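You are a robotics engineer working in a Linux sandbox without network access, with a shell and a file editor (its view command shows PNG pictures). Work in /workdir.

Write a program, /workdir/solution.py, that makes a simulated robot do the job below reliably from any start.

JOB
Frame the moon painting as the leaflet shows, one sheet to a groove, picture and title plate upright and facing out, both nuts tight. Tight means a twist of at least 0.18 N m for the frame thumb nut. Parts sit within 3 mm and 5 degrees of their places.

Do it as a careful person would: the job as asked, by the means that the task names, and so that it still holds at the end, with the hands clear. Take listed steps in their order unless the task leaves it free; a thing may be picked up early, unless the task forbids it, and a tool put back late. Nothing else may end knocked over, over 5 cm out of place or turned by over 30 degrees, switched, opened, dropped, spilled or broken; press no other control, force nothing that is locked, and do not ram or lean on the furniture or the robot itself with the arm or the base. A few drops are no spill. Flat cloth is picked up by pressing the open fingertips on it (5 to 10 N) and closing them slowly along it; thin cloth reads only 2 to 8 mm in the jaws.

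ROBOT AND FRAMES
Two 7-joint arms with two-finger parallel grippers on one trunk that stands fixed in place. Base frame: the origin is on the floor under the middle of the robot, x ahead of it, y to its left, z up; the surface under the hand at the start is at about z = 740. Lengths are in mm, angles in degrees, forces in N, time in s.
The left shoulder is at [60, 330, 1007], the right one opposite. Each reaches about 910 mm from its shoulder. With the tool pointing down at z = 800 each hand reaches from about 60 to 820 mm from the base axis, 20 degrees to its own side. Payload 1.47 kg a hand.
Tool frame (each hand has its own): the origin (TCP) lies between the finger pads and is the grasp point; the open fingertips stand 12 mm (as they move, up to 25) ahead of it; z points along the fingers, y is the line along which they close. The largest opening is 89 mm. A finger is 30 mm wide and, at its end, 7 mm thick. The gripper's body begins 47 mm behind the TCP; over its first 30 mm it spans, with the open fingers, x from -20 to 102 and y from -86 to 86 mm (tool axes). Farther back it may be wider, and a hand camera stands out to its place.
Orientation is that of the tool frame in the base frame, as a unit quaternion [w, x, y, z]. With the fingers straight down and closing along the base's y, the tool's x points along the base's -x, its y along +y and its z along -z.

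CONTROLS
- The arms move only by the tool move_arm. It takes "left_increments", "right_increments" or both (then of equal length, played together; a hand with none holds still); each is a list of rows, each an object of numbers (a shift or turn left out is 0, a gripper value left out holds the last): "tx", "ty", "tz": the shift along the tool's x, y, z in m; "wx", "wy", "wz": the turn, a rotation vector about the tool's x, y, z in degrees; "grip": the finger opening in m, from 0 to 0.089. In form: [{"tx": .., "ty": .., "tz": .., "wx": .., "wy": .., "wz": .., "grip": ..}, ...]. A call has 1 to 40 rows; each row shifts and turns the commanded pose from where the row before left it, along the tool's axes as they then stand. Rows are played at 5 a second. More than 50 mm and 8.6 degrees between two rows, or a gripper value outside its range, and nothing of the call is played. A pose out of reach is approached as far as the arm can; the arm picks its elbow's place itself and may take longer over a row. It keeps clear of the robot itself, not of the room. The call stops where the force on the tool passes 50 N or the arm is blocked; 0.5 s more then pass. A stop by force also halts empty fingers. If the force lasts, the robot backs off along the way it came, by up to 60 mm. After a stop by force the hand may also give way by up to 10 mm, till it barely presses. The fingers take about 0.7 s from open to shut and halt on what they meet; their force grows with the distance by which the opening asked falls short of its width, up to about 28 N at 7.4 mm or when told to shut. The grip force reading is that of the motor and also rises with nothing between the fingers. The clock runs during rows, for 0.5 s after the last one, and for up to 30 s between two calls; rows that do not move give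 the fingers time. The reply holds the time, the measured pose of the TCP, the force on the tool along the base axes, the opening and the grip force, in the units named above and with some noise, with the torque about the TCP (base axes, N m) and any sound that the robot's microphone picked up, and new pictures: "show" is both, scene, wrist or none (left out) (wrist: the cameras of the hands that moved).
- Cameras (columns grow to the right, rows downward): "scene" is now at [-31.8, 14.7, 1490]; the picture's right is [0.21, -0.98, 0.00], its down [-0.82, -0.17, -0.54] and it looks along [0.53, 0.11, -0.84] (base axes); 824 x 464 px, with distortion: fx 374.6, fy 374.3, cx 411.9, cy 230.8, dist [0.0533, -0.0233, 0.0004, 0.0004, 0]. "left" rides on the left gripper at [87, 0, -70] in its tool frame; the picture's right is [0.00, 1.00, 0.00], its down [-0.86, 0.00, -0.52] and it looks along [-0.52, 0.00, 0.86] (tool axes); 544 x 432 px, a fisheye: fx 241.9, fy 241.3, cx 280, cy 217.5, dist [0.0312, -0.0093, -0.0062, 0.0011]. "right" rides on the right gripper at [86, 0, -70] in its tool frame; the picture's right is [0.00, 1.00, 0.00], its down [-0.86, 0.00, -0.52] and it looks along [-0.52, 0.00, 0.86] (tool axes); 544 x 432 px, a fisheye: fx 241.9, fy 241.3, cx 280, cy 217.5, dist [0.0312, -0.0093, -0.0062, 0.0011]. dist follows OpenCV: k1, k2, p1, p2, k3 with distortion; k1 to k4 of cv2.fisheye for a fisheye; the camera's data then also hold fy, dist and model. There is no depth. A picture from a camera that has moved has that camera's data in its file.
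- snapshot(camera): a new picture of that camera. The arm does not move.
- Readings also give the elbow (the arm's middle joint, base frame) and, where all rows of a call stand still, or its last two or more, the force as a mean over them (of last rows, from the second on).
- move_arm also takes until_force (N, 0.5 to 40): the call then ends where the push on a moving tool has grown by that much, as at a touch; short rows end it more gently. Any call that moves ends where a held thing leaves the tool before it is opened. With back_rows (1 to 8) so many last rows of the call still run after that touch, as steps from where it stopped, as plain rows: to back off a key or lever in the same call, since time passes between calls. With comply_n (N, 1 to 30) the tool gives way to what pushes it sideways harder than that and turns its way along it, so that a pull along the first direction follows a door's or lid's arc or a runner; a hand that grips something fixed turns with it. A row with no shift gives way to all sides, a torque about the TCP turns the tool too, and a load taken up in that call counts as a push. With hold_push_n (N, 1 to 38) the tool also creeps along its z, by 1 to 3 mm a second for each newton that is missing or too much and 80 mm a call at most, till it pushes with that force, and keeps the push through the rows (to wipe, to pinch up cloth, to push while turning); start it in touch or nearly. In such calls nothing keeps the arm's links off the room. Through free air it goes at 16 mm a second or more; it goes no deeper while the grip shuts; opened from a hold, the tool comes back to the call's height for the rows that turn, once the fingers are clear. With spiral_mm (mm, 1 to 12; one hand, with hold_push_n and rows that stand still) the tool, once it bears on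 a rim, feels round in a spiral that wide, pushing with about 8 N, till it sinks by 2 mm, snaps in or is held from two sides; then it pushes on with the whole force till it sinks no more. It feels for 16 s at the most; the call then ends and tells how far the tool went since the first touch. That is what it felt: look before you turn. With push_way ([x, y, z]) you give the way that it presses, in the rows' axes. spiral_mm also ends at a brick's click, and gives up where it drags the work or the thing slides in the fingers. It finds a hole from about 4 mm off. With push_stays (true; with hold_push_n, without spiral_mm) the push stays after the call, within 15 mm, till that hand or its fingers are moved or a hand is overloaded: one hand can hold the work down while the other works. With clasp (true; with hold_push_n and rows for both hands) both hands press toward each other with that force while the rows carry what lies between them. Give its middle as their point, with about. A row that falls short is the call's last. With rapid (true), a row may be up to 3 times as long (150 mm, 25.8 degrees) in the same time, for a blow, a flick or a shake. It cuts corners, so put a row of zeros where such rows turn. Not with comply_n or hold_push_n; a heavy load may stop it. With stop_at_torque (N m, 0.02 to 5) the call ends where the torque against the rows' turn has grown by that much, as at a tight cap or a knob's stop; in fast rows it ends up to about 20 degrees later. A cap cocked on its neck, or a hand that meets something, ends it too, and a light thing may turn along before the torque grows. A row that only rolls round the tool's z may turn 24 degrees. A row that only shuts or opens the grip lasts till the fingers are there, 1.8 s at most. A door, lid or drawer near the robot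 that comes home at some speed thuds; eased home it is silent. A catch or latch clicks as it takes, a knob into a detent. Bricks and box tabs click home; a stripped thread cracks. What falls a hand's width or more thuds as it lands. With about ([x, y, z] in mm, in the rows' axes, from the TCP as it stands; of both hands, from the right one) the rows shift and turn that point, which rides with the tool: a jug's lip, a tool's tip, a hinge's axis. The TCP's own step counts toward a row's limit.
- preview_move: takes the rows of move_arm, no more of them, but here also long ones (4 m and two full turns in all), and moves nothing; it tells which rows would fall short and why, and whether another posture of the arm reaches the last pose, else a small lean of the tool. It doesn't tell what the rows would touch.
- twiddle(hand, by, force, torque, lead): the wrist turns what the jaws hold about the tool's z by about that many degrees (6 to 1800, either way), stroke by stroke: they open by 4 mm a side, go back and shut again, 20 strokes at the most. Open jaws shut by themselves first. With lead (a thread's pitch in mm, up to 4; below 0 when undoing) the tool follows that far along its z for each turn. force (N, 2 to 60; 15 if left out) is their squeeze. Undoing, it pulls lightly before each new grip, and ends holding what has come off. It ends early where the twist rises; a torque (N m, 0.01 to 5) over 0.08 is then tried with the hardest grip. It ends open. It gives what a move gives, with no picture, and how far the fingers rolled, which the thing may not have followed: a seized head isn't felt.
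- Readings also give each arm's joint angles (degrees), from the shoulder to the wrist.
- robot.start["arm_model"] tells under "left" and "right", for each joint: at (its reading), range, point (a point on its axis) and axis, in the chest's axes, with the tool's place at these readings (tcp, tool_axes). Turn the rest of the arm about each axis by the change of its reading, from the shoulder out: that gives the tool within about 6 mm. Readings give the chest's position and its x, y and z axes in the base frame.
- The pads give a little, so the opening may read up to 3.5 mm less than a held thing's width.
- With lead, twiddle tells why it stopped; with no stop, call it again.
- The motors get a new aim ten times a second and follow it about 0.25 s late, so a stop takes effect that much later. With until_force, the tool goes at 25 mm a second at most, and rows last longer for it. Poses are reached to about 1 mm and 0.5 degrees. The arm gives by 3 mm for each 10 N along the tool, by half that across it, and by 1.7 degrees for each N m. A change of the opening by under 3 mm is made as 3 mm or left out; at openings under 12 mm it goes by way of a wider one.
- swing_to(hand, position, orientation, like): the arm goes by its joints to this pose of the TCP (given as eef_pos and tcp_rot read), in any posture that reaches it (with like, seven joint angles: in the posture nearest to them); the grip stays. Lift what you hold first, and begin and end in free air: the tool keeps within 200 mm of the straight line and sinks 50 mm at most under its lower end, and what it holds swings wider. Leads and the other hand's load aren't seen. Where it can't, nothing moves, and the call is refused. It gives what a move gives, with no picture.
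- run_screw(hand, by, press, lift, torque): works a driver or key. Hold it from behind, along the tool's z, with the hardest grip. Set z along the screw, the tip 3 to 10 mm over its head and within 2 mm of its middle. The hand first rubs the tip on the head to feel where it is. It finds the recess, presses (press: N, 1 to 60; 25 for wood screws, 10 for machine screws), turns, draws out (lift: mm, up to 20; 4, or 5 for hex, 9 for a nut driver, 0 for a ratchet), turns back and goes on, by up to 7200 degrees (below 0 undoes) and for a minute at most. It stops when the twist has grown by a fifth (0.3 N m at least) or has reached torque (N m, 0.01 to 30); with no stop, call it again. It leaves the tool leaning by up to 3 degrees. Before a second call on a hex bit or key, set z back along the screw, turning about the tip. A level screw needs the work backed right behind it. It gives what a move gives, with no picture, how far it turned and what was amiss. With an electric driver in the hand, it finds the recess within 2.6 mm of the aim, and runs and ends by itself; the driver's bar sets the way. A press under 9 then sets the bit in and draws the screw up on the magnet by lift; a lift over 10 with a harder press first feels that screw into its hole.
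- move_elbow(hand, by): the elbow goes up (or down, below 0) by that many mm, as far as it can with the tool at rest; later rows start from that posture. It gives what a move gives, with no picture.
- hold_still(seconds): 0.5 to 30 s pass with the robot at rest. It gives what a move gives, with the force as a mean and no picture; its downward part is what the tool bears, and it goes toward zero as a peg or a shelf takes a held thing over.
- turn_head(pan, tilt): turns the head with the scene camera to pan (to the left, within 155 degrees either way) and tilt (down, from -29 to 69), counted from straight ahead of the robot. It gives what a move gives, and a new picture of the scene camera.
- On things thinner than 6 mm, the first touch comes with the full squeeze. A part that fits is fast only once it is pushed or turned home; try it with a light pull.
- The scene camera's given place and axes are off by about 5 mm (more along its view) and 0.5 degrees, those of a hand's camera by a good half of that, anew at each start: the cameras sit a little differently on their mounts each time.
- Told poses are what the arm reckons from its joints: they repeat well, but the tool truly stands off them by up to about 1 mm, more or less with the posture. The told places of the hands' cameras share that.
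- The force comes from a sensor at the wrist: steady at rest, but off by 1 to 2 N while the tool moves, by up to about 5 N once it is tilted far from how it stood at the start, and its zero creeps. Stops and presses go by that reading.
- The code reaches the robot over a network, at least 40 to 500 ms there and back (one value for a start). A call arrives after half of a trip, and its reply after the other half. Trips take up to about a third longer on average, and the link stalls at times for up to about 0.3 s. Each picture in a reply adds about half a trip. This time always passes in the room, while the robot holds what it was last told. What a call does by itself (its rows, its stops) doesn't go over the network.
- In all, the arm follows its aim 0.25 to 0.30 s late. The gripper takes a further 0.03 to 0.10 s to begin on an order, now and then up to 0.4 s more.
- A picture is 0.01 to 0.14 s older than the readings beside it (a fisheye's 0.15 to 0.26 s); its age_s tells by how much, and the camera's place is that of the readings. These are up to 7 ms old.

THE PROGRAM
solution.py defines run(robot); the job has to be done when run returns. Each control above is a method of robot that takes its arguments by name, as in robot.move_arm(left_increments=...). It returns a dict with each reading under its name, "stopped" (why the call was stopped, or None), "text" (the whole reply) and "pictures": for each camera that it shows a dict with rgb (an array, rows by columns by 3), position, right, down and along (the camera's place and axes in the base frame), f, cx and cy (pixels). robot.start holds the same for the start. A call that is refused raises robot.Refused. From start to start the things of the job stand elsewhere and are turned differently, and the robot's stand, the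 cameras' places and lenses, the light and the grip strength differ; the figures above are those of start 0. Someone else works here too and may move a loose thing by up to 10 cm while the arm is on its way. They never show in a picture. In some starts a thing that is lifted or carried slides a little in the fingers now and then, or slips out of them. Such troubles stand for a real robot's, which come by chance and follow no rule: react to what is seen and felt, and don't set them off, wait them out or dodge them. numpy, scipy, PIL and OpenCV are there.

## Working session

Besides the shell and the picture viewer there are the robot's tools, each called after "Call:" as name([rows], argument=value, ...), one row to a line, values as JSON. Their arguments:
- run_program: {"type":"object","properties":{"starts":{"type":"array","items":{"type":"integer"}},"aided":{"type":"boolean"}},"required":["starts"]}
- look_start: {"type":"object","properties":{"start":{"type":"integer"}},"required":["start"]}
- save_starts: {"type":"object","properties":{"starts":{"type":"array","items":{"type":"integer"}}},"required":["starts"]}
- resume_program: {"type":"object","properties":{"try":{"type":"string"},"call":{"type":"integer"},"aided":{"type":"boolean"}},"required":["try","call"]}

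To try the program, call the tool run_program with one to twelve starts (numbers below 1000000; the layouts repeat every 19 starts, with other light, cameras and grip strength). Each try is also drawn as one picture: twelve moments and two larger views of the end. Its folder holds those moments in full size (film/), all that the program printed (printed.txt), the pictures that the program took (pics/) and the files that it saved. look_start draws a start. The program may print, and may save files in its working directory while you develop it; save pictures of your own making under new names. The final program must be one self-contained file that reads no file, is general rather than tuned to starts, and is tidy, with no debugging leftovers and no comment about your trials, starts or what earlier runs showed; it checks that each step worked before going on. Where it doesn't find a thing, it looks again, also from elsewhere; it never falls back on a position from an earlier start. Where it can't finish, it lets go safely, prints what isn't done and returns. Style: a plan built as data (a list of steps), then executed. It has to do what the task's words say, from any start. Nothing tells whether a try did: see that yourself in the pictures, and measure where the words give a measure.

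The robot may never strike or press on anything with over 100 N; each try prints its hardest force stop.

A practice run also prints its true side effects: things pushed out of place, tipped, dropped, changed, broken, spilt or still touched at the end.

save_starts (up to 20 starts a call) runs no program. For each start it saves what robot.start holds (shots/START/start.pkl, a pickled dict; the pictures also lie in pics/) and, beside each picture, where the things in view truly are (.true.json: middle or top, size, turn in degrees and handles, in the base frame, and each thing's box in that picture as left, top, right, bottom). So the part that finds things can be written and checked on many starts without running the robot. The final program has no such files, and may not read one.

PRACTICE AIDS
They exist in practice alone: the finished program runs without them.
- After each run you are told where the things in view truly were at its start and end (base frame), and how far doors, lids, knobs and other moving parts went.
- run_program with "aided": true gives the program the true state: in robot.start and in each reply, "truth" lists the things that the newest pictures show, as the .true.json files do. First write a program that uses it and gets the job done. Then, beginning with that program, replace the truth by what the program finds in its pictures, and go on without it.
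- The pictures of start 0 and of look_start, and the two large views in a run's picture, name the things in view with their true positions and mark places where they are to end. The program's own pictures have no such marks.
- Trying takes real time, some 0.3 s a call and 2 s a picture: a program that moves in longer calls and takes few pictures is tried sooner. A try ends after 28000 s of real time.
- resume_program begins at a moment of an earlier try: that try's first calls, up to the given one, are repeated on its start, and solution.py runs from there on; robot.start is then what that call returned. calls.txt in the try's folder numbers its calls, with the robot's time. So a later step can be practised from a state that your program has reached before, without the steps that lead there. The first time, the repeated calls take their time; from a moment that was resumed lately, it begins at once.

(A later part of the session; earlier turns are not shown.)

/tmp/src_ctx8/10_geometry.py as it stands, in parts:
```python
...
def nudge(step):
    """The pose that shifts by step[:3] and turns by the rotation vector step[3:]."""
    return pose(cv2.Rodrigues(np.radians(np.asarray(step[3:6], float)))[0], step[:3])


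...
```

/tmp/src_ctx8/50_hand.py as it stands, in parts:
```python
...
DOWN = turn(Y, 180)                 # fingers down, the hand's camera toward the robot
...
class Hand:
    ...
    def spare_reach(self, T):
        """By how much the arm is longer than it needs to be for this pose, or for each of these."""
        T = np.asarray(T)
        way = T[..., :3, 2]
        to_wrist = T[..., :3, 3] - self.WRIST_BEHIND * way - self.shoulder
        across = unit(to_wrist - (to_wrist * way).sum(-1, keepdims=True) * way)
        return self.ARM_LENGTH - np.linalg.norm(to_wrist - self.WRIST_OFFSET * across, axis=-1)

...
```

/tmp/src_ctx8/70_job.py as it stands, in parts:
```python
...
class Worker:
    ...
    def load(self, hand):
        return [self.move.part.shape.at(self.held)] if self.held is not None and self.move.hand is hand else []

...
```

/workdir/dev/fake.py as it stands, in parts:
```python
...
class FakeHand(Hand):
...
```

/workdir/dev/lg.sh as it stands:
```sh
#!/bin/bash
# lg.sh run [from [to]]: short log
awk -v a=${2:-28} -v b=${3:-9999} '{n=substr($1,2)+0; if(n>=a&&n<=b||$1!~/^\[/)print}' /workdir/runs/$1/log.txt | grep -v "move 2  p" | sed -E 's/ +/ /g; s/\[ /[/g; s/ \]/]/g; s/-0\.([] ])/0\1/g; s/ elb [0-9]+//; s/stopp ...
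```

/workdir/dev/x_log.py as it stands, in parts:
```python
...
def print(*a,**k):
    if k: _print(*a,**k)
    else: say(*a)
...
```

```bash
cd /workdir && W=170 dev/lg.sh 034_start40 283 320; echo; W=170 dev/lg.sh 034_start54 314 350
```

```text
[283] FLAT plate True v [75, 76, 77, 78] at [-114.7 -189.9 15.5] normal 88 stand err [1.1 0.7 0.3] tilt 2/0
[283] ORIENT plate [0.2] tilt 2/0 facing 1.0
[283] NEAR plate True v [75, 76, 77, 78] at [-114.7 -189.9 15.5] tilt 2 err [1.1 0.7 0.3] /0
[283] TAKE plate right lean 30>30 slant 0 op 80 w 60 cost 0.0 at [-114.7 -189.9 15.5] tilt 2 to [-1.8 -0.1 26.9] t0 cpu 97
[286] stand plate [79] sup [1.0, 1.0, 1.0] d [-0.5 1.4 -0.1] err [0.6 2.1 0.2] tilt 0.8/0
[288] t1167 r move 7 until_=5 p [315.2 -104.9 790.9] F [-0.8 -0.6 0.3] T [0.08, -0.09, 0.07] op 80.1 
[289] stand plate [80] sup [0.91, 0.91, 0.93] d [0.5 0.2 -0.1] err [1.1 2.3 0.1] tilt 3.4/0
[290] t1169 r move 1 until_=5 p [313.9 -104.2 790.9] F [-0.8 -0.7 -0.1] T [0.1, -0.11, 0.06] op 80.1 
[294] t1179 r move 3 until_=4 p [431.4 81.5 818.6] F [-0.9 -0.7 -0.2] T [0.09, -0.12, 0.06] op 60.0 
[295] foot/line_up FOOT v [81] sup 0.78 n 113 d [0 0.9 0.] 0.1 err [0.7 1.6 -0.2] tilt 0.0/0
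[295] foot/line_up FOOT v [81] sup 0.77 n 112 d [0 -1. 0.] 1.9 err [0.6 1.8 -0.2] tilt 0.0/0
[295] foot/line_up FOOT v [81] sup 0.78 n 112 d [0 1.2 0.] 1.9 err [0.7 1.7 -0.2] tilt 0.0/0
[295] foot/line_up FOOT v [81] sup 0.76 n 113 d [0.1 -2.1 0.] 3.9 err [0.6 1.8 -0.2] tilt 0.0/0
[295] foot/line_up FOOT v [81] sup 0.59 n 112 d [0.9 1.8 0.] 2.2 err [1.5 1.1 -0.2] tilt 0.0/0
[295] held v 81 sup 0.77 n 82 x1 d [-0.1 0 0.2] [0. -0.1 0] err [0.8 0.5 0.3] tilt 0.3/0
[296] t1183 r move 7 until_=3.5 p [431.5 82.9 808.5] F [-0.9 -1.1 0.3] T [0.08, -0.09, 0.05] op 60.0 row 7: TOUCH 
[296] LOWER plate False aim [0 0.] at [1.6 0 5.8] turn [-0.2 0.1 0.]
[298] t1186 r move 3 until_=4 p [431.1 83. 818.6] F [-0.8 -0.5 -0.1] T [0.06, -0.09, 0.06] op 60.0 
[299] foot/line_up FOOT v [82] sup 0.80 n 112 d [0.2 0. 0.1] 0.0 err [0.8 1.7 -0.2] tilt 0.0/0
[299] foot/line_up FOOT v [82] sup 0.79 n 112 d [0 -1.1 0.] 1.9 err [0.8 1.7 -0.2] tilt 0.0/0
[299] foot/line_up FOOT v [82] sup 0.80 n 113 d [0.1 1.1 0.] 1.9 err [0.9 1.6 -0.2] tilt 0.0/0
[299] foot/line_up FOOT v [82] sup 0.79 n 112 d [0 -2.2 0.] 3.9 err [0.8 1.8 -0.2] tilt 0.0/0
[299] foot/line_up FOOT v [82] sup 0.61 n 112 d [1. 1.8 0.] 2.3 err [1.7 1.1 -0.2] tilt 0.0/0
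[299] held v 82 sup 0.73 n 82 x1 d [-0.1 0 0.2] [0. -0.2 0] err [0.9 0. -0.6] tilt 0.3/0
[300] t1189 r move 7 until_=3.5 p [430.7 82.5 807.9] F [-0.7 -1.1 0.] T [0.09, -0.07, 0.08] op 60.0 row 6: TOUCH 
[300] LOWER plate False aim [0 0.] at [0.7 -0.3 5.1] turn [0.1 0.2 0]
[302] t1192 r move 3 until_=4 p [430.6 82.2 818.3] F [-0.7 -0.7 -0.1] T [0.09, -0.08, 0.07] op 60.0 
[303] foot/line_up FOOT v [83] sup 0.71 n 112 d [-0.2 -0.2 0.2] 0.3 err [0.7 1.4 -0.1] tilt 0.0/0
[303] foot/line_up FOOT v [83] sup 0.71 n 112 d [0 -1.1 0.1] 1.9 err [0.6 1.5 -0.1] tilt 0.0/0
[303] foot/line_up FOOT v [83] sup 0.68 n 112 d [-0.1 1.2 0.] 1.9 err [0.5 1.4 -0.1] tilt 0.0/0
[303] foot/line_up FOOT v [83] sup 0.50 n 112 d [0.5 -1.5 0.1] 1.9 err [1.1 2.4 -0.1] tilt 0.0/0
[303] foot/line_up FOOT v [83] sup 0.43 n 113 d [-0.4 1.3 0] 0.7 err [0.1 0.3 -0.1] tilt 0.0/0
[303] held v 83 sup 0.71 n 82 x18 d [0 0 0.] [0. -0.1 0] err [1.4 -0.3 -0.5] tilt 0.1/1
[304] t1195 r move 6 until_=3.5 p [430.8 82.3 807.8] F [-0.6 -1. 0.] T [0.1, -0.06, 0.08] op 60.0 row 5: TOUCH 
[304] LOWER plate False aim [0.9 0.] at [1. -0.5 4.9] turn [0.1 0.1 -0.1]
[306] t1198 r move 3 until_=4 p [429.9 82.8 819.6] F [-0.5 -0.7 0.] T [0.09, -0.05, 0.07] op 60.0 
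[307] foot/line_up FOOT v [84] sup 0.76 n 112 d [0.2 0.2 0.4] 0.0 err [0.8 1.6 0.1] tilt 0.0/0
[307] foot/line_up FOOT v [84] sup 0.75 n 112 d [-0.1 -1.2 0.1] 1.9 err [0.7 1.6 0.2] tilt 0.0/0
[307] foot/line_up FOOT v [84] sup 0.76 n 113 d [-0.1 1.2 0.1] 1.9 err [0.7 1.6 0.2] tilt 0.0/0
[307] foot/line_up FOOT v [84] sup 0.62 n 112 d [0.8 -1.7 0.1] 2.2 err [1.6 2.4 0.2] tilt 0.0/0
[307] foot/line_up FOOT v [84] sup 0.49 n 113 d [0.4 1.7 0.1] 2.1 err [1.1 0.9 0.2] tilt 0.0/0
[307] held v 84 sup 0.69 n 82 x18 d [-0.1 0 0.1] [0. -0.1 0] err [1. 0. 0.5] tilt 0.2/1
[308] t1202 r move 7 until_=3.5 p [429.4 83.8 808.6] F [-0.6 -1. 0.7] T [0.11, -0.06, 0.07] op 60.0 row 6: TOUCH 
[308] LOWER plate False aim [-0.9 0.] at [-0.3 0.8 5.4] turn [0.2 -0.1 -0.1]
[310] t1205 r move 3 until_=4 p [430.3 83.1 819.3] F [-0.8 -0.6 -0.2] T [0.08, -0.1, 0.06] op 60.0 
[311] foot/line_up FOOT v [85] sup 0.70 n 112 d [0. 0 0.4] 0.2 err [0.9 1.6 0.1] tilt 0.0/0
[311] foot/line_up FOOT v [85] sup 0.71 n 112 d [-0.2 -1.1 0.1] 1.9 err [0.7 1.7 0.2] tilt 0.0/0
[311] foot/line_up FOOT v [85] sup 0.70 n 113 d [-0.1 1.2 0.1] 1.9 err [0.7 1.6 0.2] tilt 0.0/0
[311] foot/line_up FOOT v [85] sup 0.64 n 112 d [0.8 -1.8 0.1] 2.7 err [1.7 2.2 0.2] tilt 0.0/0
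[311] foot/line_up FOOT v [85] sup 0.42 n 113 d [-1.2 1.3 0.] 0.6 err [-0.5 0.4 0.1] tilt 0.0/0
[311] held v 85 sup 0.73 n 82 x1 d [0 0 0] [0. 0. 0] err [1. 0.2 0.2] tilt 0.2/1
[312] t1208 r move 7 until_=3.5 p [429.6 84.5 808.6] F [-0.6 -0.8 0.8] T [0.12, -0.05, 0.07] op 60.0 row 7: TOUCH 
[312] LOWER plate False aim [0 1.2] at [-0.1 1.6 5.5] turn [0.1 -0.1 -0.2]
[314] t1211 r move 3 until_=4 p [429.7 83.3 818.5] F [-0.6 -0.6 -0.2] T [0.07, -0.08, 0.05] op 60.0 
[315] foot/line_up FOOT v [86] sup 0.78 n 112 d [0. 0. 0.1] 0.2 err [0.9 1.6 -0.1] tilt 0.0/0
[315] foot/line_up FOOT v [86] sup 0.76 n 112 d [0. -1.2 0.] 1.9 err [0.9 1.7 -0.1] tilt 0.0/0
[315] foot/line_up FOOT v [86] sup 0.78 n 113 d [-0.1 1.2 0.] 1.9 err [0.8 1.6 -0.1] tilt 0.0/0
[315] foot/line_up FOOT v [86] sup 0.58 n 112 d [0.4 -1.8 0.1] 2.7 err [1.2 2.3 -0.1] tilt 0.0/0
[315] foot/line_up FOOT v [86] sup 0.48 n 112 d [-0.5 1.5 0] 0.9 err [0.2 0.6 -0.1] tilt 0.0/0
[315] held v 86 sup 0.75 n 82 x1 d [0. 0 -0.1] [0 0 0.] err [1.4 -0.6 -0.3] tilt 0.2/1
[316] t1215 r move 7 until_=3.5 p [430.6 81.8 803.1] F [-0.5 -0.6 0.9] T [0.05, -0.1, 0.03] op 60.0 row 7: TOUCH 
[316] LOWER plate True aim [0 -1.2] at [0.9 -1. 0.3] turn [0.1 -0.4 -0.1]
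[319] foot/shows_seated FOOT v [87] sup 0.99 n 97 d [0 0 -0.1] 0.5 err [0.9 1.6 -0.4] tilt 0.0/0
[319] shows_seated PLATE v [87] sup 1.00 n 48 d [-0.3 0.4 0.7] 0.6 err [0.4 1.4 0.4] tilt 0.5/0
[320] END real 1488 cpu 100 pics 88

[314] FLAT plate True v [76, 77, 78, 79] at [-114.1 -190.3 15.9] normal 88 stand err [-0.2 0.9 0.6] tilt 2/0
[314] ORIENT plate [0.19] tilt 2/0 facing 1.0
[314] NEAR plate True v [76, 77, 78, 79] at [-114.1 -190.3 15.9] tilt 2 err [-0.2 0.9 0.6] /0
[314] TAKE plate right lean 30>30 slant 0 op 80 w 60 cost 0.0 at [-114.1 -190.3 15.9] tilt 2 to [0.6 1. 27.] t0 cpu 78
[317] stand plate [80] sup [0.99, 0.99, 0.99] d [-1. 0.3 -0.7] err [-1.3 1.2 -0.1] tilt 0.4/0
[319] t1214 r move 7 until_=5 p [366. -79.6 791.5] F [-0.5 -0.1 1.] T [-0.01, 0.01, 0.0] op 79.6 
[320] stand plate [81] sup [0.96, 0.96, 0.96] d [0. -0.1 -0.1] err [-1.2 1.1 -0.2] tilt 0.3/0
[324] t1225 r move 3 until_=4 p [481.8 112.4 819.5] F [-0.3 -0.5 0.5] T [0.04, 0.03, 0.03] op 60.1 
[325] foot/line_up FOOT v [82] sup 0.56 n 113 d [-1.6 -0.6 -0.1] 0.1 err [-1.7 0.8 -0.3] tilt 0.0/0
[325] foot/line_up FOOT v [82] sup 0.53 n 112 d [-0.1 -1.1 0] 1.9 err [-1.8 0.8 -0.3] tilt 0.0/0
[325] foot/line_up FOOT v [82] sup 0.54 n 112 d [0.1 1.1 0] 1.9 err [-1.7 0.7 -0.4] tilt 0.0/0
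[325] foot/line_up FOOT v [82] sup 0.36 n 112 d [0.7 -1. 0.] 0.8 err [-1. 2.1 -0.3] tilt 0.0/0
[325] foot/line_up FOOT v [82] sup 0.33 n 112 d [-0.4 0.9 0.] 0.6 err [-2.3 -0.7 -0.3] tilt 0.0/0
[325] held v 82 sup 0.81 n 82 x5 d [1.2 0.1 -2.7] [0 0.5 0.] err [-3.6 0.4 1.2] tilt 0.4/0
[326] t1228 r move 7 until_=3.5 p [482.3 111.7 808.8] F [-0.2 -0.3 1.3] T [-0.02, 0.02, 0.01] op 60.1 row 6: TOUCH 
[326] LOWER plate False aim [0 0.] at [-0.1 0.4 7.1] turn [0.2 -0.1 0.]
[328] t1231 r move 3 until_=4 p [482.3 111.3 817.5] F [-0.3 -0.2 0.3] T [0.01, 0.01, 0.01] op 60.1 
[329] foot/line_up FOOT v [83] sup 0.59 n 112 d [-0.1 -0.3 0.1] 0.2 err [-1.8 0.4 -0.2] tilt 0.0/0
[329] foot/line_up FOOT v [83] sup 0.59 n 112 d [0 -1.1 0.] 1.9 err [-1.8 0.5 -0.2] tilt 0.0/0
[329] foot/line_up FOOT v [83] sup 0.58 n 112 d [0. 1.1 0.] 1.9 err [-1.8 0.4 -0.2] tilt 0.0/0
[329] foot/line_up FOOT v [83] sup 0.49 n 112 d [1.3 -1.5 0.1] 2.1 err [-0.5 1.3 -0.1] tilt 0.0/0
[329] foot/line_up FOOT v [83] sup 0.38 n 113 d [-0.8 1. 0] 0.3 err [-2.7 -0.9 -0.2] tilt 0.0/0
[329] held v 83 sup 0.83 n 82 x1 d [0. 0. -0.1] [0 0 0.] err [-4.5 0.1 1.4] tilt 0.3/1
[330] t1234 r move 7 until_=3.5 p [482.7 111. 808.8] F [-0.3 0.1 1.2] T [-0.06, 0.06, -0.02] op 60.1 row 6: TOUCH 
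[330] LOWER plate False aim [0 0.] at [0.2 0.2 7.] turn [0.1 0 0.2]
[332] t1236 r move 3 until_=4 p [482.8 111.3 817.4] F [-0.6 -0.2 0.5] T [-0.01, -0.01, 0.01] op 60.1 
[333] foot/line_up FOOT v [84] sup 0.57 n 112 d [-0.1 0.3 0] 0.1 err [-1.9 0.7 -0.3] tilt 0.0/0
[333] foot/line_up FOOT v [84] sup 0.57 n 112 d [0. -1.1 0.] 1.9 err [-1.9 0.7 -0.3] tilt 0.0/0
[333] foot/line_up FOOT v [84] sup 0.56 n 112 d [0. 1.1 0.] 1.9 err [-2. 0.7 -0.3] tilt 0.0/0
[333] foot/line_up FOOT v [84] sup 0.45 n 111 d [1.1 -1.2 0.] 1.1 err [-0.9 1.8 -0.2] tilt 0.0/0
[333] foot/line_up FOOT v [84] sup 0.37 n 113 d [-0.3 1.1 -0.1] 0.8 err [-2.4 -0.5 -0.3] tilt 0.0/0
[333] held v 84 sup 0.83 n 82 x1 d [-0.3 0. 0.5] [0 -0.6 0.] err [-3.5 0.2 0.8] tilt 0.7/1
[334] t1240 r move 7 until_=3.5 p [483.2 111.1 808.6] F [-0.3 -0.1 1.1] T [-0.02, 0.04, 0.0] op 60.1 row 6: TOUCH 
[334] LOWER plate False aim [0.9 0.] at [1.2 0. 6.5] turn [0.1 -0.1 0.1]
[336] t1242 r move 3 until_=4 p [482.3 110.9 818.1] F [-0.2 -0.1 0.5] T [-0.02, 0.03, 0.0] op 60.1 
[337] foot/line_up FOOT v [85] sup 0.52 n 112 d [0.4 -0.1 0.] 0.0 err [-1.6 0.6 -0.2] tilt 0.0/0
[337] foot/line_up FOOT v [85] sup 0.52 n 112 d [0 -1.1 0.] 1.9 err [-1.6 0.6 -0.2] tilt 0.0/0
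[337] foot/line_up FOOT v [85] sup 0.53 n 112 d [0. 1.1 0.] 1.9 err [-1.6 0.6 -0.2] tilt 0.0/0
[337] foot/line_up FOOT v [85] sup 0.51 n 112 d [0.9 -1.5 0.1] 2.3 err [-0.7 1.4 -0.1] tilt 0.0/0
[337] foot/line_up FOOT v [85] sup 0.49 n 113 d [-1.7 1.8 0] 2.2 err [-1.4 -0.9 2.8] tilt 0.0/0
[337] held v 85 sup 0.85 n 82 x1 d [-0.1 0. 0.1] [0 -0.2 0.] err [-3.1 0.3 1.2] tilt 0.4/0
[338] t1245 r move 7 until_=3.5 p [481.1 110.9 807.] F [-0.1 -0.2 0.2] T [0.0, 0.06, 0.01] op 60.1 row 7: TOUCH 
[338] LOWER plate False aim [-0.9 0.] at [-1.4 -0.1 4.8] turn [0. 0.2 -0.3]
[340] t1248 r move 3 until_=4 p [482.9 111.2 819.] F [-0.4 0.2 0.7] T [-0.04, 0.02, -0.02] op 60.1 
[341] foot/line_up FOOT v [86] sup 0.62 n 112 d [-0.4 0.1 0.] 0.0 err [-2. 0.7 -0.2] tilt 0.0/0
[341] foot/line_up FOOT v [86] sup 0.62 n 112 d [0 -1.1 0.] 2.0 err [-2. 0.7 -0.2] tilt 0.0/0
[341] foot/line_up FOOT v [86] sup 0.61 n 112 d [0 1.1 0.] 2.0 err [-2. 0.7 -0.2] tilt 0.0/0
[341] foot/line_up FOOT v [86] sup 0.58 n 112 d [1.3 -1.6 0.1] 2.3 err [-0.7 1.4 -0.2] tilt 0.0/0
[341] foot/line_up FOOT v [86] sup 0.35 n 113 d [-0.6 0.8 0] 0.2 err [-2.7 -0.7 -0.3] tilt 0.0/0
[341] held v 86 sup 0.84 n 82 x1 d [-0.2 0. 0.3] [0 -0.3 0.] err [-3.4 0. 0.7] tilt 0.2/1
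[342] t1251 r move 7 until_=3.5 p [481.6 111.2 807.8] F [-0.8 -0.7 0.8] T [0.01, 0.03, 0.0] op 60.1 row 6: TOUCH 
[342] LOWER plate False aim [0 1.2] at [-0.2 0. 5.5] turn [0 -0.1 0.2]
[344] t1254 r move 3 until_=4 p [481.8 111.3 818.2] F [-0.1 -0.1 0.6] T [-0.01, 0.05, -0.01] op 60.1 
[345] foot/line_up FOOT v [87] sup 0.61 n 112 d [0.2 0. -0.1] 0.2 err [-1.8 0.7 -0.3] tilt 0.0/0
[345] foot/line_up FOOT v [87] sup 0.61 n 112 d [0. -1.1 0] 2.0 err [-1.8 0.8 -0.3] tilt 0.0/0
[345] foot/line_up FOOT v [87] sup 0.61 n 112 d [0.1 1.1 0] 2.0 err [-1.8 0.7 -0.3] tilt 0.0/0
[345] foot/line_up FOOT v [87] sup 0.54 n 112 d [1.2 -1.6 0.1] 2.3 err [-0.6 1.5 -0.2] tilt 0.0/0
[345] foot/line_up FOOT v [87] sup 0.41 n 113 d [-0.5 1.3 0.] 0.8 err [-2.5 -0.3 -0.3] tilt 0.0/0
[345] held v 87 sup 0.83 n 82 x1 d [-0.1 0. 0.3] [0 -0.4 0.] err [-3. 0.7 0.3] tilt 0.5/1
[346] t1257 r move 7 until_=3.5 p [481.5 110. 802.4] F [-0.1 -0.1 1.] T [0.01, 0.01, 0.0] op 60.1 row 7: TOUCH 
[346] LOWER plate True aim [0 -1.2] at [-0.4 -1.3 0.] turn [0 0 -0.2]
[349] foot/shows_seated FOOT v [88] sup 0.84 n 97 d [0.1 -0.1 -0.2] 0.1 err [-1.7 0.7 -0.4] tilt 0.0/0
[349] foot/shows_seated FOOT v [88] sup 0.84 n 97 d [0.1 -1.2 0] 2.0 err [-1.7 0.7 -0.5] tilt 0.0/0
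[349] foot/shows_seated FOOT v [88] sup 0.84 n 97 d [0.1 1.2 -0.1] 2.0 err [-1.7 0.6 -0.5] tilt 0.0/0
[349] foot/shows_seated FOOT v [88] sup 0.82 n 99 d [0.2 -2.3 0] 3.9 err [-1.7 0.7 -0.5] tilt 0.0/0
[349] foot/shows_seated FOOT v [88] sup 0.45 n 97 d [-0.5 1.5 0.] 1.4 err [-2.3 -0.2 -0.4] tilt 0.0/0
[349] shows_seated PLATE v [88] sup 1.00 n 48 d [-0.1 -0.3 0.6] 0.0 err [-2. 1. 0.2] tilt 0.0/0
[350] END real 1512 cpu 81 pics 89
```

```bash
cd /workdir && W=190 dev/lg.sh 034_start44 236 322 | grep -v "  *t[0-9]* . move" | head -70
```

```text
[236] t643 l twid 0 by=1300 force=15 torque=0.25 lead=1.0 p [523.4 251.7 920.] F [-0.2 0.2 -0.1] T [-0.02, -0.05, -0.01] op 38.4 
[237] t677 l twid 0 by=1300 force=15 torque=0.25 lead=1.0 p [523.3 251.7 919.8] F [-0.3 0.4 -0.3] T [-0.05, -0.06, -0.01] op 38.4 the twist at the wrist rose to the torque asked for 
[240] foot/shows_seated FOOT v [60] sup 0.71 n 210 d [-0.2 2.1 0.3] 0.3 err [1.3 0.7 -0.9] tilt 0.0/0
[240] foot/shows_seated FOOT v [60] sup 0.49 n 210 d [-1.2 0.7 0.1] 0.8 err [-2. 0.3 2.2] tilt 0.0/0
[240] foot/shows_seated FOOT v [60] sup 0.70 n 212 d [2.8 -0.1 0.1] 1.8 err [1.2 0.9 -0.8] tilt 0.0/0
[240] foot/shows_seated FOOT v [60] sup 0.28 n 209 d [-0.8 0.7 0.1] 0.9 err [1.4 0.2 2.2] tilt 0.0/0
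[240] foot/shows_seated FOOT v [60] sup 0.21 n 209 d [0.5 0.8 0.1] 0.2 err [-3.1 2.1 2.2] tilt 0.0/0
[240] shows_seated NUT v [60] sup 0.92 n 74 d [-0.6 -0.6 0.3] 0.1 err [0. 0. -0.6] tilt 0.2/0
[240] NO MOVE nut 24
[240] NO MOVE nut 72
[240] TAKE nut left lean 8>15 slant 0 op 46 w 26 cost 1.4 at [168.4 -55. -0.4] tilt 53 to [-130. 90. 9.6] t30 cpu 85
[242] sight NUT v [61] sup 0.84 n 50 d [0 0. 0.1] 0.3 err [-0.2 0.2 -0.5] tilt 52.5/50
[245] sight NUT v [62] sup 0.80 n 30 d [-0.2 0.1 -0.1] 0.3 err [-0.4 0.4 -0.6] tilt 52.2/50
[249] held v 63 sup 0.93 n 27 x1 d [1.4 -0.2 -0.4] [0 0.3 0.] err [1.1 0.3 -0.8] tilt 30.6/28
[266] NEAR nut True v [64, 65, 66, 67] at [-131.6 87.2 7.2] tilt 0 err [-0.2 -0.1 -1.] /0
[266] NO MOVE nut 24
[266] NO MOVE nut 72
[266] NO MOVE nut 576
[266] NO MOVE nut 576
[266] SAY right nut: the nut cannot be taken where it is; looking again.
[293] foot/recover FOOT v [68, 69, 70] sup 0.87 n 2593 d [0.5 0.1 0.2] 0.1 err [1.7 0.8 -1.1] tilt 0.1/0
[293] FOUND [('nut', [-131.0, 87.0, 7.0], 0, True)] missing []
[293] NO MOVE nut 24
[293] TAKE nut left lean 0>0 slant 0 op 46 w 26 cost 0.0 at [-130.8 87.1 7.3] tilt 0 to [-130. 170. 7.] t0 cpu 182
[297] sight NUT v [80] sup 0.76 n 74 d [-0.6 0.3 0] 0.0 err [0. 0.1 -0.9] tilt 0.0/0
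[300] sight NUT v [81] sup 0.72 n 74 d [-0.4 0.1 0] 0.0 err [-0.3 0.2 -0.9] tilt 0.0/0
[304] held v 82 sup 0.67 n 70 x1 d [-0.7 0.3 0] [0. 0.4 0] err [0. -0.3 -1.2] tilt 0.8/1
[320] NEAR nut True v [83, 84, 85, 86] at [-128.3 169.9 7.3] tilt 0 err [0.4 -0.3 -0.9] /0
[320] TAKE nut left lean 0>0 slant 0 op 46 w 26 cost 0.0 at [-128.3 169.9 7.3] tilt 0 to [39.3 -81.3 155.1] t0 cpu 185
```

```bash
cd /workdir && grep -c " rub \| find_pocket " runs/034_*/all.txt; sed -n '246,297p' runs/034_start44/all.txt | cut -c1-170; cat dev/t_plan.py | head -60; cat dev/fake.py | head -60
```

```text
runs/034_start38/all.txt:0
runs/034_start40/all.txt:0
runs/034_start44/all.txt:0
runs/034_start45/all.txt:2
runs/034_start47/all.txt:4
runs/034_start54/all.txt:0
246 l stay grip 2 [659.9, 113.4, 777.4] [-0.8, 7.34, 0.92] [3.0, 54.0, 25.0, 71.0, -18.0, 66.0, -151.0]
247 l follow move 4 [659.9, 112.5, 807.0] [-0.8, 7.34, 0.92] [3.0, 52.0, 25.0, 70.0, -18.0, 69.0, -151.0]
248 l follow travel 29 [352.0, 245.6, 814.3] [7.58, -13.47, 59.66] [-10.0, -19.0, 36.0, 164.0, -7.0, 31.0, -90.0]
249 l stay look 1 [351.9, 245.8, 814.6] [7.58, -13.35, 59.67] [-10.0, -19.0, 36.0, 164.0, -7.0, 31.0, -90.0]
250 l follow settle 3 [352.3, 247.3, 796.7] [8.06, -13.59, 59.55] [-14.0, -15.0, 40.0, 164.0, -12.0, 27.0, -85.0]
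251 l follow touch 10 [352.0, 246.7, 787.5] [8.06, -13.59, 59.55] [-17.0, -13.0, 41.0, 164.0, -16.0, 25.0, -82.0]
252 l stay grip 2 [352.0, 246.6, 787.5] [8.06, -13.59, 59.55] [-17.0, -13.0, 41.0, 164.0, -16.0, 25.0, -82.0]
253 l rise let_go 4 [352.0, 247.1, 834.5] [7.94, -13.71, 59.54] [-7.0, -23.0, 33.0, 163.0, -4.0, 36.0, -92.0]
254 l follow travel 5 [355.5, 251.9, 834.2] [-0.12, -0.0, 60.0] [-2.0, -20.0, 18.0, 160.0, 10.0, 39.0, -112.0]
255 l stay grip 2 [355.6, 251.9, 834.2] [-0.12, -0.0, 59.9] [-2.0, -20.0, 18.0, 160.0, 10.0, 39.0, -112.0]
256 l stay look 1 [355.6, 251.9, 834.2] [-0.12, -0.0, 59.9] [-2.0, -20.0, 18.0, 160.0, 10.0, 39.0, -112.0]
257 l follow travel 35 [355.6, 252.4, 833.9] [-0.0, 0.14, -120.15] [-42.0, -34.0, 61.0, 158.0, 41.0, 49.0, 44.0]
258 l stay grip 2 [355.7, 252.3, 834.4] [0.14, -0.0, -120.15] [-42.0, -34.0, 61.0, 158.0, 41.0, 49.0, 44.0]
259 l stay look 1 [355.7, 252.3, 834.4] [0.14, -0.0, -120.15] [-42.0, -34.0, 61.0, 158.0, 41.0, 49.0, 44.0]
260 l follow travel 22 [355.3, 251.8, 834.2] [0.16, 0.16, 150.2] [-21.0, -23.0, 39.0, 160.0, 22.0, 41.0, -32.0]
261 l stay grip 2 [355.3, 251.8, 834.5] [0.0, 0.16, 150.2] [-21.0, -23.0, 39.0, 160.0, 22.0, 41.0, -32.0]
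262 l stay look 1 [355.3, 251.8, 834.5] [0.0, 0.16, 150.2] [-21.0, -23.0, 39.0, 160.0, 22.0, 41.0, -32.0]
263 l follow travel 25 [279.5, 570.4, 1097.0] [0.14, -0.0, 130.1] [-26.0, -31.0, -16.0, 123.0, -8.0, 87.0, -89.0]
264 r follow travel 38 [353.9, 252.7, 834.5] [-0.0, -0.0, -29.66] [56.0, 44.0, 11.0, 76.0, -8.0, 61.0, -82.0]
265 r stay grip 2 [353.9, 252.2, 834.2] [-0.0, -0.0, -29.8] [56.0, 44.0, 11.0, 76.0, -8.0, 61.0, -83.0]
266 r stay look 1 [353.9, 252.2, 834.2] [-0.0, -0.0, -29.8] [56.0, 44.0, 11.0, 76.0, -8.0, 61.0, -83.0]
267 r rise withdraw 10 [353.3, 251.6, 981.2] [-0.0, 0.12, -29.66] [56.0, 40.0, 12.0, 59.0, -8.0, 82.0, -83.0]
268 r follow travel 30 [278.1, -569.6, 1096.0] [0.14, 0.14, -129.95] [12.0, -43.0, -39.0, 122.0, -25.0, 94.0, -70.0]
269 l follow travel 13 [450.9, 434.4, 1020.7] [0.12, 0.12, 71.45] [-6.0, -14.0, -8.0, 123.0, -2.0, 72.0, -122.0]
270 l stay look 1 [450.8, 434.0, 1020.7] [0.24, 0.12, 71.29] [-6.0, -14.0, -8.0, 123.0, -2.0, 72.0, -122.0]
271 l follow travel 15 [591.7, 407.3, 1030.7] [0.33, -0.0, 166.1] [-5.0, 12.0, -4.0, 92.0, 1.0, 76.0, -23.0]
272 l stay look 1 [591.7, 407.1, 1031.0] [0.17, -0.0, 165.99] [-5.0, 12.0, -4.0, 92.0, 1.0, 76.0, -23.0]
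273 l follow travel 17 [493.8, 284.5, 991.5] [0.13, 0.13, -94.13] [3.0, -7.0, 3.0, 121.0, 0.0, 66.0, 92.0]
274 l stay look 1 [493.6, 284.7, 991.4] [0.13, 0.13, -94.13] [3.0, -7.0, 3.0, 121.0, 0.0, 66.0, 92.0]
275 l follow travel 16 [415.6, 223.1, 1000.6] [31.27, -0.18, -175.98] [18.0, -35.0, 1.0, 149.0, -8.0, 47.0, 26.0]
276 l stay look 1 [415.7, 222.9, 1001.5] [31.27, -0.18, -175.98] [18.0, -35.0, 1.0, 149.0, -8.0, 48.0, 26.0]
277 l follow travel 18 [416.3, 153.1, 1010.9] [16.6, -15.17, 94.93] [32.0, -5.0, 3.0, 115.0, -15.0, 84.0, -46.0]
278 l stay look 1 [416.3, 153.3, 1010.8] [16.48, -15.18, 95.11] [32.0, -5.0, 3.0, 115.0, -15.0, 84.0, -45.0]
279 l follow travel 14 [597.4, 157.0, 1031.7] [0.0, -0.0, 31.32] [19.0, 17.0, -2.0, 84.0, 0.0, 78.0, -131.0]
280 l stay look 1 [597.2, 157.1, 1031.7] [0.0, -0.12, 31.32] [19.0, 17.0, -2.0, 84.0, 0.0, 78.0, -131.0]
281 l follow travel 20 [279.7, 570.5, 1096.3] [-0.14, -0.0, 130.1] [-11.0, -34.0, -26.0, 122.0, -14.0, 88.0, -82.0]
282 r follow travel 20 [463.4, -106.4, 1021.2] [-0.24, -0.0, -68.9] [42.0, -3.0, -13.0, 111.0, -1.0, 72.0, -81.0]
283 r stay look 1 [463.3, -106.5, 1021.4] [-0.24, -0.0, -68.9] [42.0, -3.0, -13.0, 111.0, -1.0, 72.0, -81.0]
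284 r follow travel 15 [602.9, -73.0, 1030.9] [-0.17, -0.17, -164.02] [42.0, 28.0, -24.0, 72.0, 11.0, 83.0, 3.0]
285 r stay look 1 [602.6, -72.9, 1030.9] [-0.17, -0.17, -163.9] [42.0, 27.0, -24.0, 72.0, 11.0, 83.0, 3.0]
286 r follow travel 18 [499.6, 44.9, 990.7] [0.0, -0.0, 96.32] [68.0, 24.0, -35.0, 86.0, 14.0, 74.0, 116.0]
287 r stay look 1 [499.9, 44.7, 991.0] [-0.13, -0.13, 96.32] [68.0, 24.0, -35.0, 86.0, 14.0, 74.0, 116.0]
288 r follow travel 16 [418.6, 103.0, 1000.6] [30.92, 0.18, -176.04] [77.0, 9.0, -23.0, 106.0, -16.0, 55.0, 62.0]
289 r stay look 1 [418.8, 102.9, 1000.7] [30.94, 0.36, -176.16] [77.0, 9.0, -23.0, 106.0, -16.0, 55.0, 62.0]
290 r follow travel 18 [394.0, 139.9, 1010.8] [-16.25, -15.09, -92.6] [64.0, 42.0, -11.0, 49.0, -3.0, 107.0, -32.0]
291 r stay look 1 [394.1, 139.8, 1010.6] [-16.37, -15.21, -92.66] [64.0, 42.0, -11.0, 49.0, -3.0, 107.0, -32.0]
292 r follow travel 14 [531.8, 115.0, 1031.0] [0.12, -0.23, -28.82] [42.0, 40.0, 2.0, 49.0, -2.0, 90.0, -107.0]
293 r stay look 1 [531.6, 115.2, 1031.1] [0.12, -0.23, -28.82] [42.0, 40.0, 2.0, 49.0, -2.0, 90.0, -107.0]
294 l stay grip 2 [279.9, 570.4, 1096.3] [-0.14, -0.0, 129.95] [-10.0, -34.0, -26.0, 122.0, -14.0, 88.0, -82.0]
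295 r follow travel 26 [279.8, -570.0, 1096.5] [0.29, -0.0, -129.95] [4.0, -39.0, -35.0, 122.0, -21.0, 91.0, -75.0]
296 l follow travel 25 [354.0, 248.6, 829.6] [-0.13, 0.13, 105.21] [8.0, -18.0, 9.0, 161.0, 4.0, 37.0, -63.0]
297 l stay look 1 [353.9, 248.7, 829.8] [-0.13, 0.13, 105.27] [8.0, -18.0, 8.0, 161.0, 4.0, 37.0, -63.0]
from fake import *
for s in (map(int,sys.argv[1:]) if sys.argv[1:] else SURVEYS):
    sc=scene_of(s);w=fake_worker(sc);print(s,s%19,[p.name[:4]+'?'*(not p.sure) for p in sc.parts[:5]],flush=True)
    for step in PLAN:
        if isinstance(step,Insert):
            t0=time.time();ms,ok=chain(w,step)
            if len(ms)>1 or not ok: print('   ',step.title,ok,' | '.join(m if isinstance(m,str) else desc(m,sc.board) for m in ms[:-1] if ok or 1),'' if ok else ms[-1],'%.0fs'%(time.time()-t0))
from dv import *
import time
class FakeHand(Hand):
    wound_up=False
    def __init__(s,name):
        s.name=name;s.sign=1 if name=='left' else -1;s.shoulder=vec(60,330*s.sign,1007)
        s.rest=shift(*s.shoulder)@pointing_down(220,240*s.sign,90,130*s.sign)
    def can_visit(s,stops): return True
class Stop(Exception): pass
def fake_worker(sc):
    w=Worker.__new__(Worker);w.hands=[FakeHand('left'),FakeHand('right')];w.held=None;w.failures=[];w.scene=sc
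    def take(m): raise Stop(m)
    w.take=take;w.inspect=lambda p:None
    return w
def desc(m,B):
    st=np.array(m.stops)
    return '%s w%d op%.0f c%.1f lean %.0f>%.0f sp%.0f roll %.0f>%.0f to %s t%.0f'%(m.hand.name[0],m.grasp.width,m.grasp.opening,m.grasp.cost,tilt(st[1]@DOWN),tilt(st[-1]@DOWN),m.hand.spare_reach(st).min(),m.hand.roll(st[1]),m.hand.roll(st[-1]),(inverse(B)@m.goal)[:3,3].round().astype(int).tolist(),tilt(m.goal))
def chain(w,step,n=5):
    "moves until the step's part is fitted"
    sc=w.scene;out=[]
    for k in range(n):
        try: step.attempt(w)
        except Stop as e: m=e.args[0]
        except Trouble as e: out.append(str(e));return out,False
        out.append(desc(m,sc.board));m.part.pose=m.goal;m.part.stand=sc.stand_of(m.part.shape,m.goal)
        if m.hover==step.hover: m.part.seat=inverse(sc.foot)@m.goal;return out,True
        if m.part.shape is NUT: m.part.pose=laid_flat(NUT,m.goal,sc.board)
        if m.part.shape is SHEET and m.part.name!='painting': sc.orient_flat(m.part,[])
    return out,False
def scene_of(s):
    f='/workdir/dev/scene_%d.pkl'%s;c=calibrated(s);sc=Scene(c['B']);sc.move_foot(c['F']);sc.find_standing(c['V'],c['scene'])
    if not os.path.exists(f):
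        sc.leaflet=find_leaflet(c['V']+[c['scene']],c['B']);sc.find_loose(c['V'])
        pickle.dump((sc.leaflet,[(p.name,p.pose) for p in sc.parts if p.shape not in STANDS]),open(f,'wb'))
    else:
        sc.leaflet,ps=pickle.load(open(f,'rb'));sc.parts+=[Part(n,dict(side=SIDE,rail=RAIL,nut=NUT)[n],T) for n,T in ps]
    return sc
```

```bash
cd /workdir && cat > dev/t_inner.py <<'EOF'
from fake import *
import glob,re,pickle
st=pickle.load(open(glob.glob('/workdir/shots/*/start.pkl')[0],'rb'))
print(st['arm_model']['left']['range'])
H={'l':FakeHand('left'),'r':FakeHand('right')};D=[]
for f in glob.glob('/workdir/runs/03[2-4]*/all.txt'):
    for l in open(f):
        m=re.findall(r'\[([^\]]*)\]',l)
        if len(m)!=3: continue
        p,r,j=[np.array(eval('['+x+']')) for x in m];T=nudge(np.r_[p,r])@DOWN;h=H[l.split()[1]]
        D.append((h.spare_reach(T),np.linalg.norm(T[:3,3]-247*T[:3,2]-h.shoulder),j[3],j[5]))
D=np.array(D)
for a in range(300,460,10):
    s=D[(D[:,0]>=a)&(D[:,0]<a+10)]
    if len(s): print(a,len(s),'j4',np.percentile(s[:,2],[0,50,100]),'j6',np.percentile(s[:,3],[0,50,100]))
EOF
cd dev && python3 t_inner.py
```

```text
[[-175.0, 175.0], [-116.0, 118.0], [-175.0, 175.0], [-3.0, 181.0], [-175.0, 175.0], [-95.0, 178.0], [-175.0, 175.0]]
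300 186 j4 [133. 139. 141.] j6 [ 9. 59. 94.]
310 111 j4 [134. 141. 143.] j6 [21. 54. 69.]
320 66 j4 [140. 143. 145.] j6 [21. 50. 74.]
330 69 j4 [139. 145. 147.] j6 [27. 43. 77.]
340 96 j4 [142. 148. 149.] j6 [ 7. 53. 73.]
350 172 j4 [142. 150. 151.] j6 [27. 52. 92.]
360 126 j4 [143. 151. 153.] j6 [24. 49. 75.]
370 90 j4 [144. 153. 155.] j6 [ 18.   46.5 102. ]
380 50 j4 [151. 155. 156.] j6 [ 7.  52.5 72. ]
390 114 j4 [150. 158. 159.] j6 [28. 40. 85.]
400 88 j4 [152. 159. 161.] j6 [-3. 35. 73.]
410 95 j4 [154. 161. 163.] j6 [10. 52. 81.]
420 55 j4 [158. 163. 164.] j6 [19. 34. 71.]
430 61 j4 [158. 165. 166.] j6 [20. 57. 95.]
440 28 j4 [159. 165. 168.] j6 [ 6. 26. 77.]
450 28 j4 [164. 168. 170.] j6 [ 3.  32.5 97. ]
```

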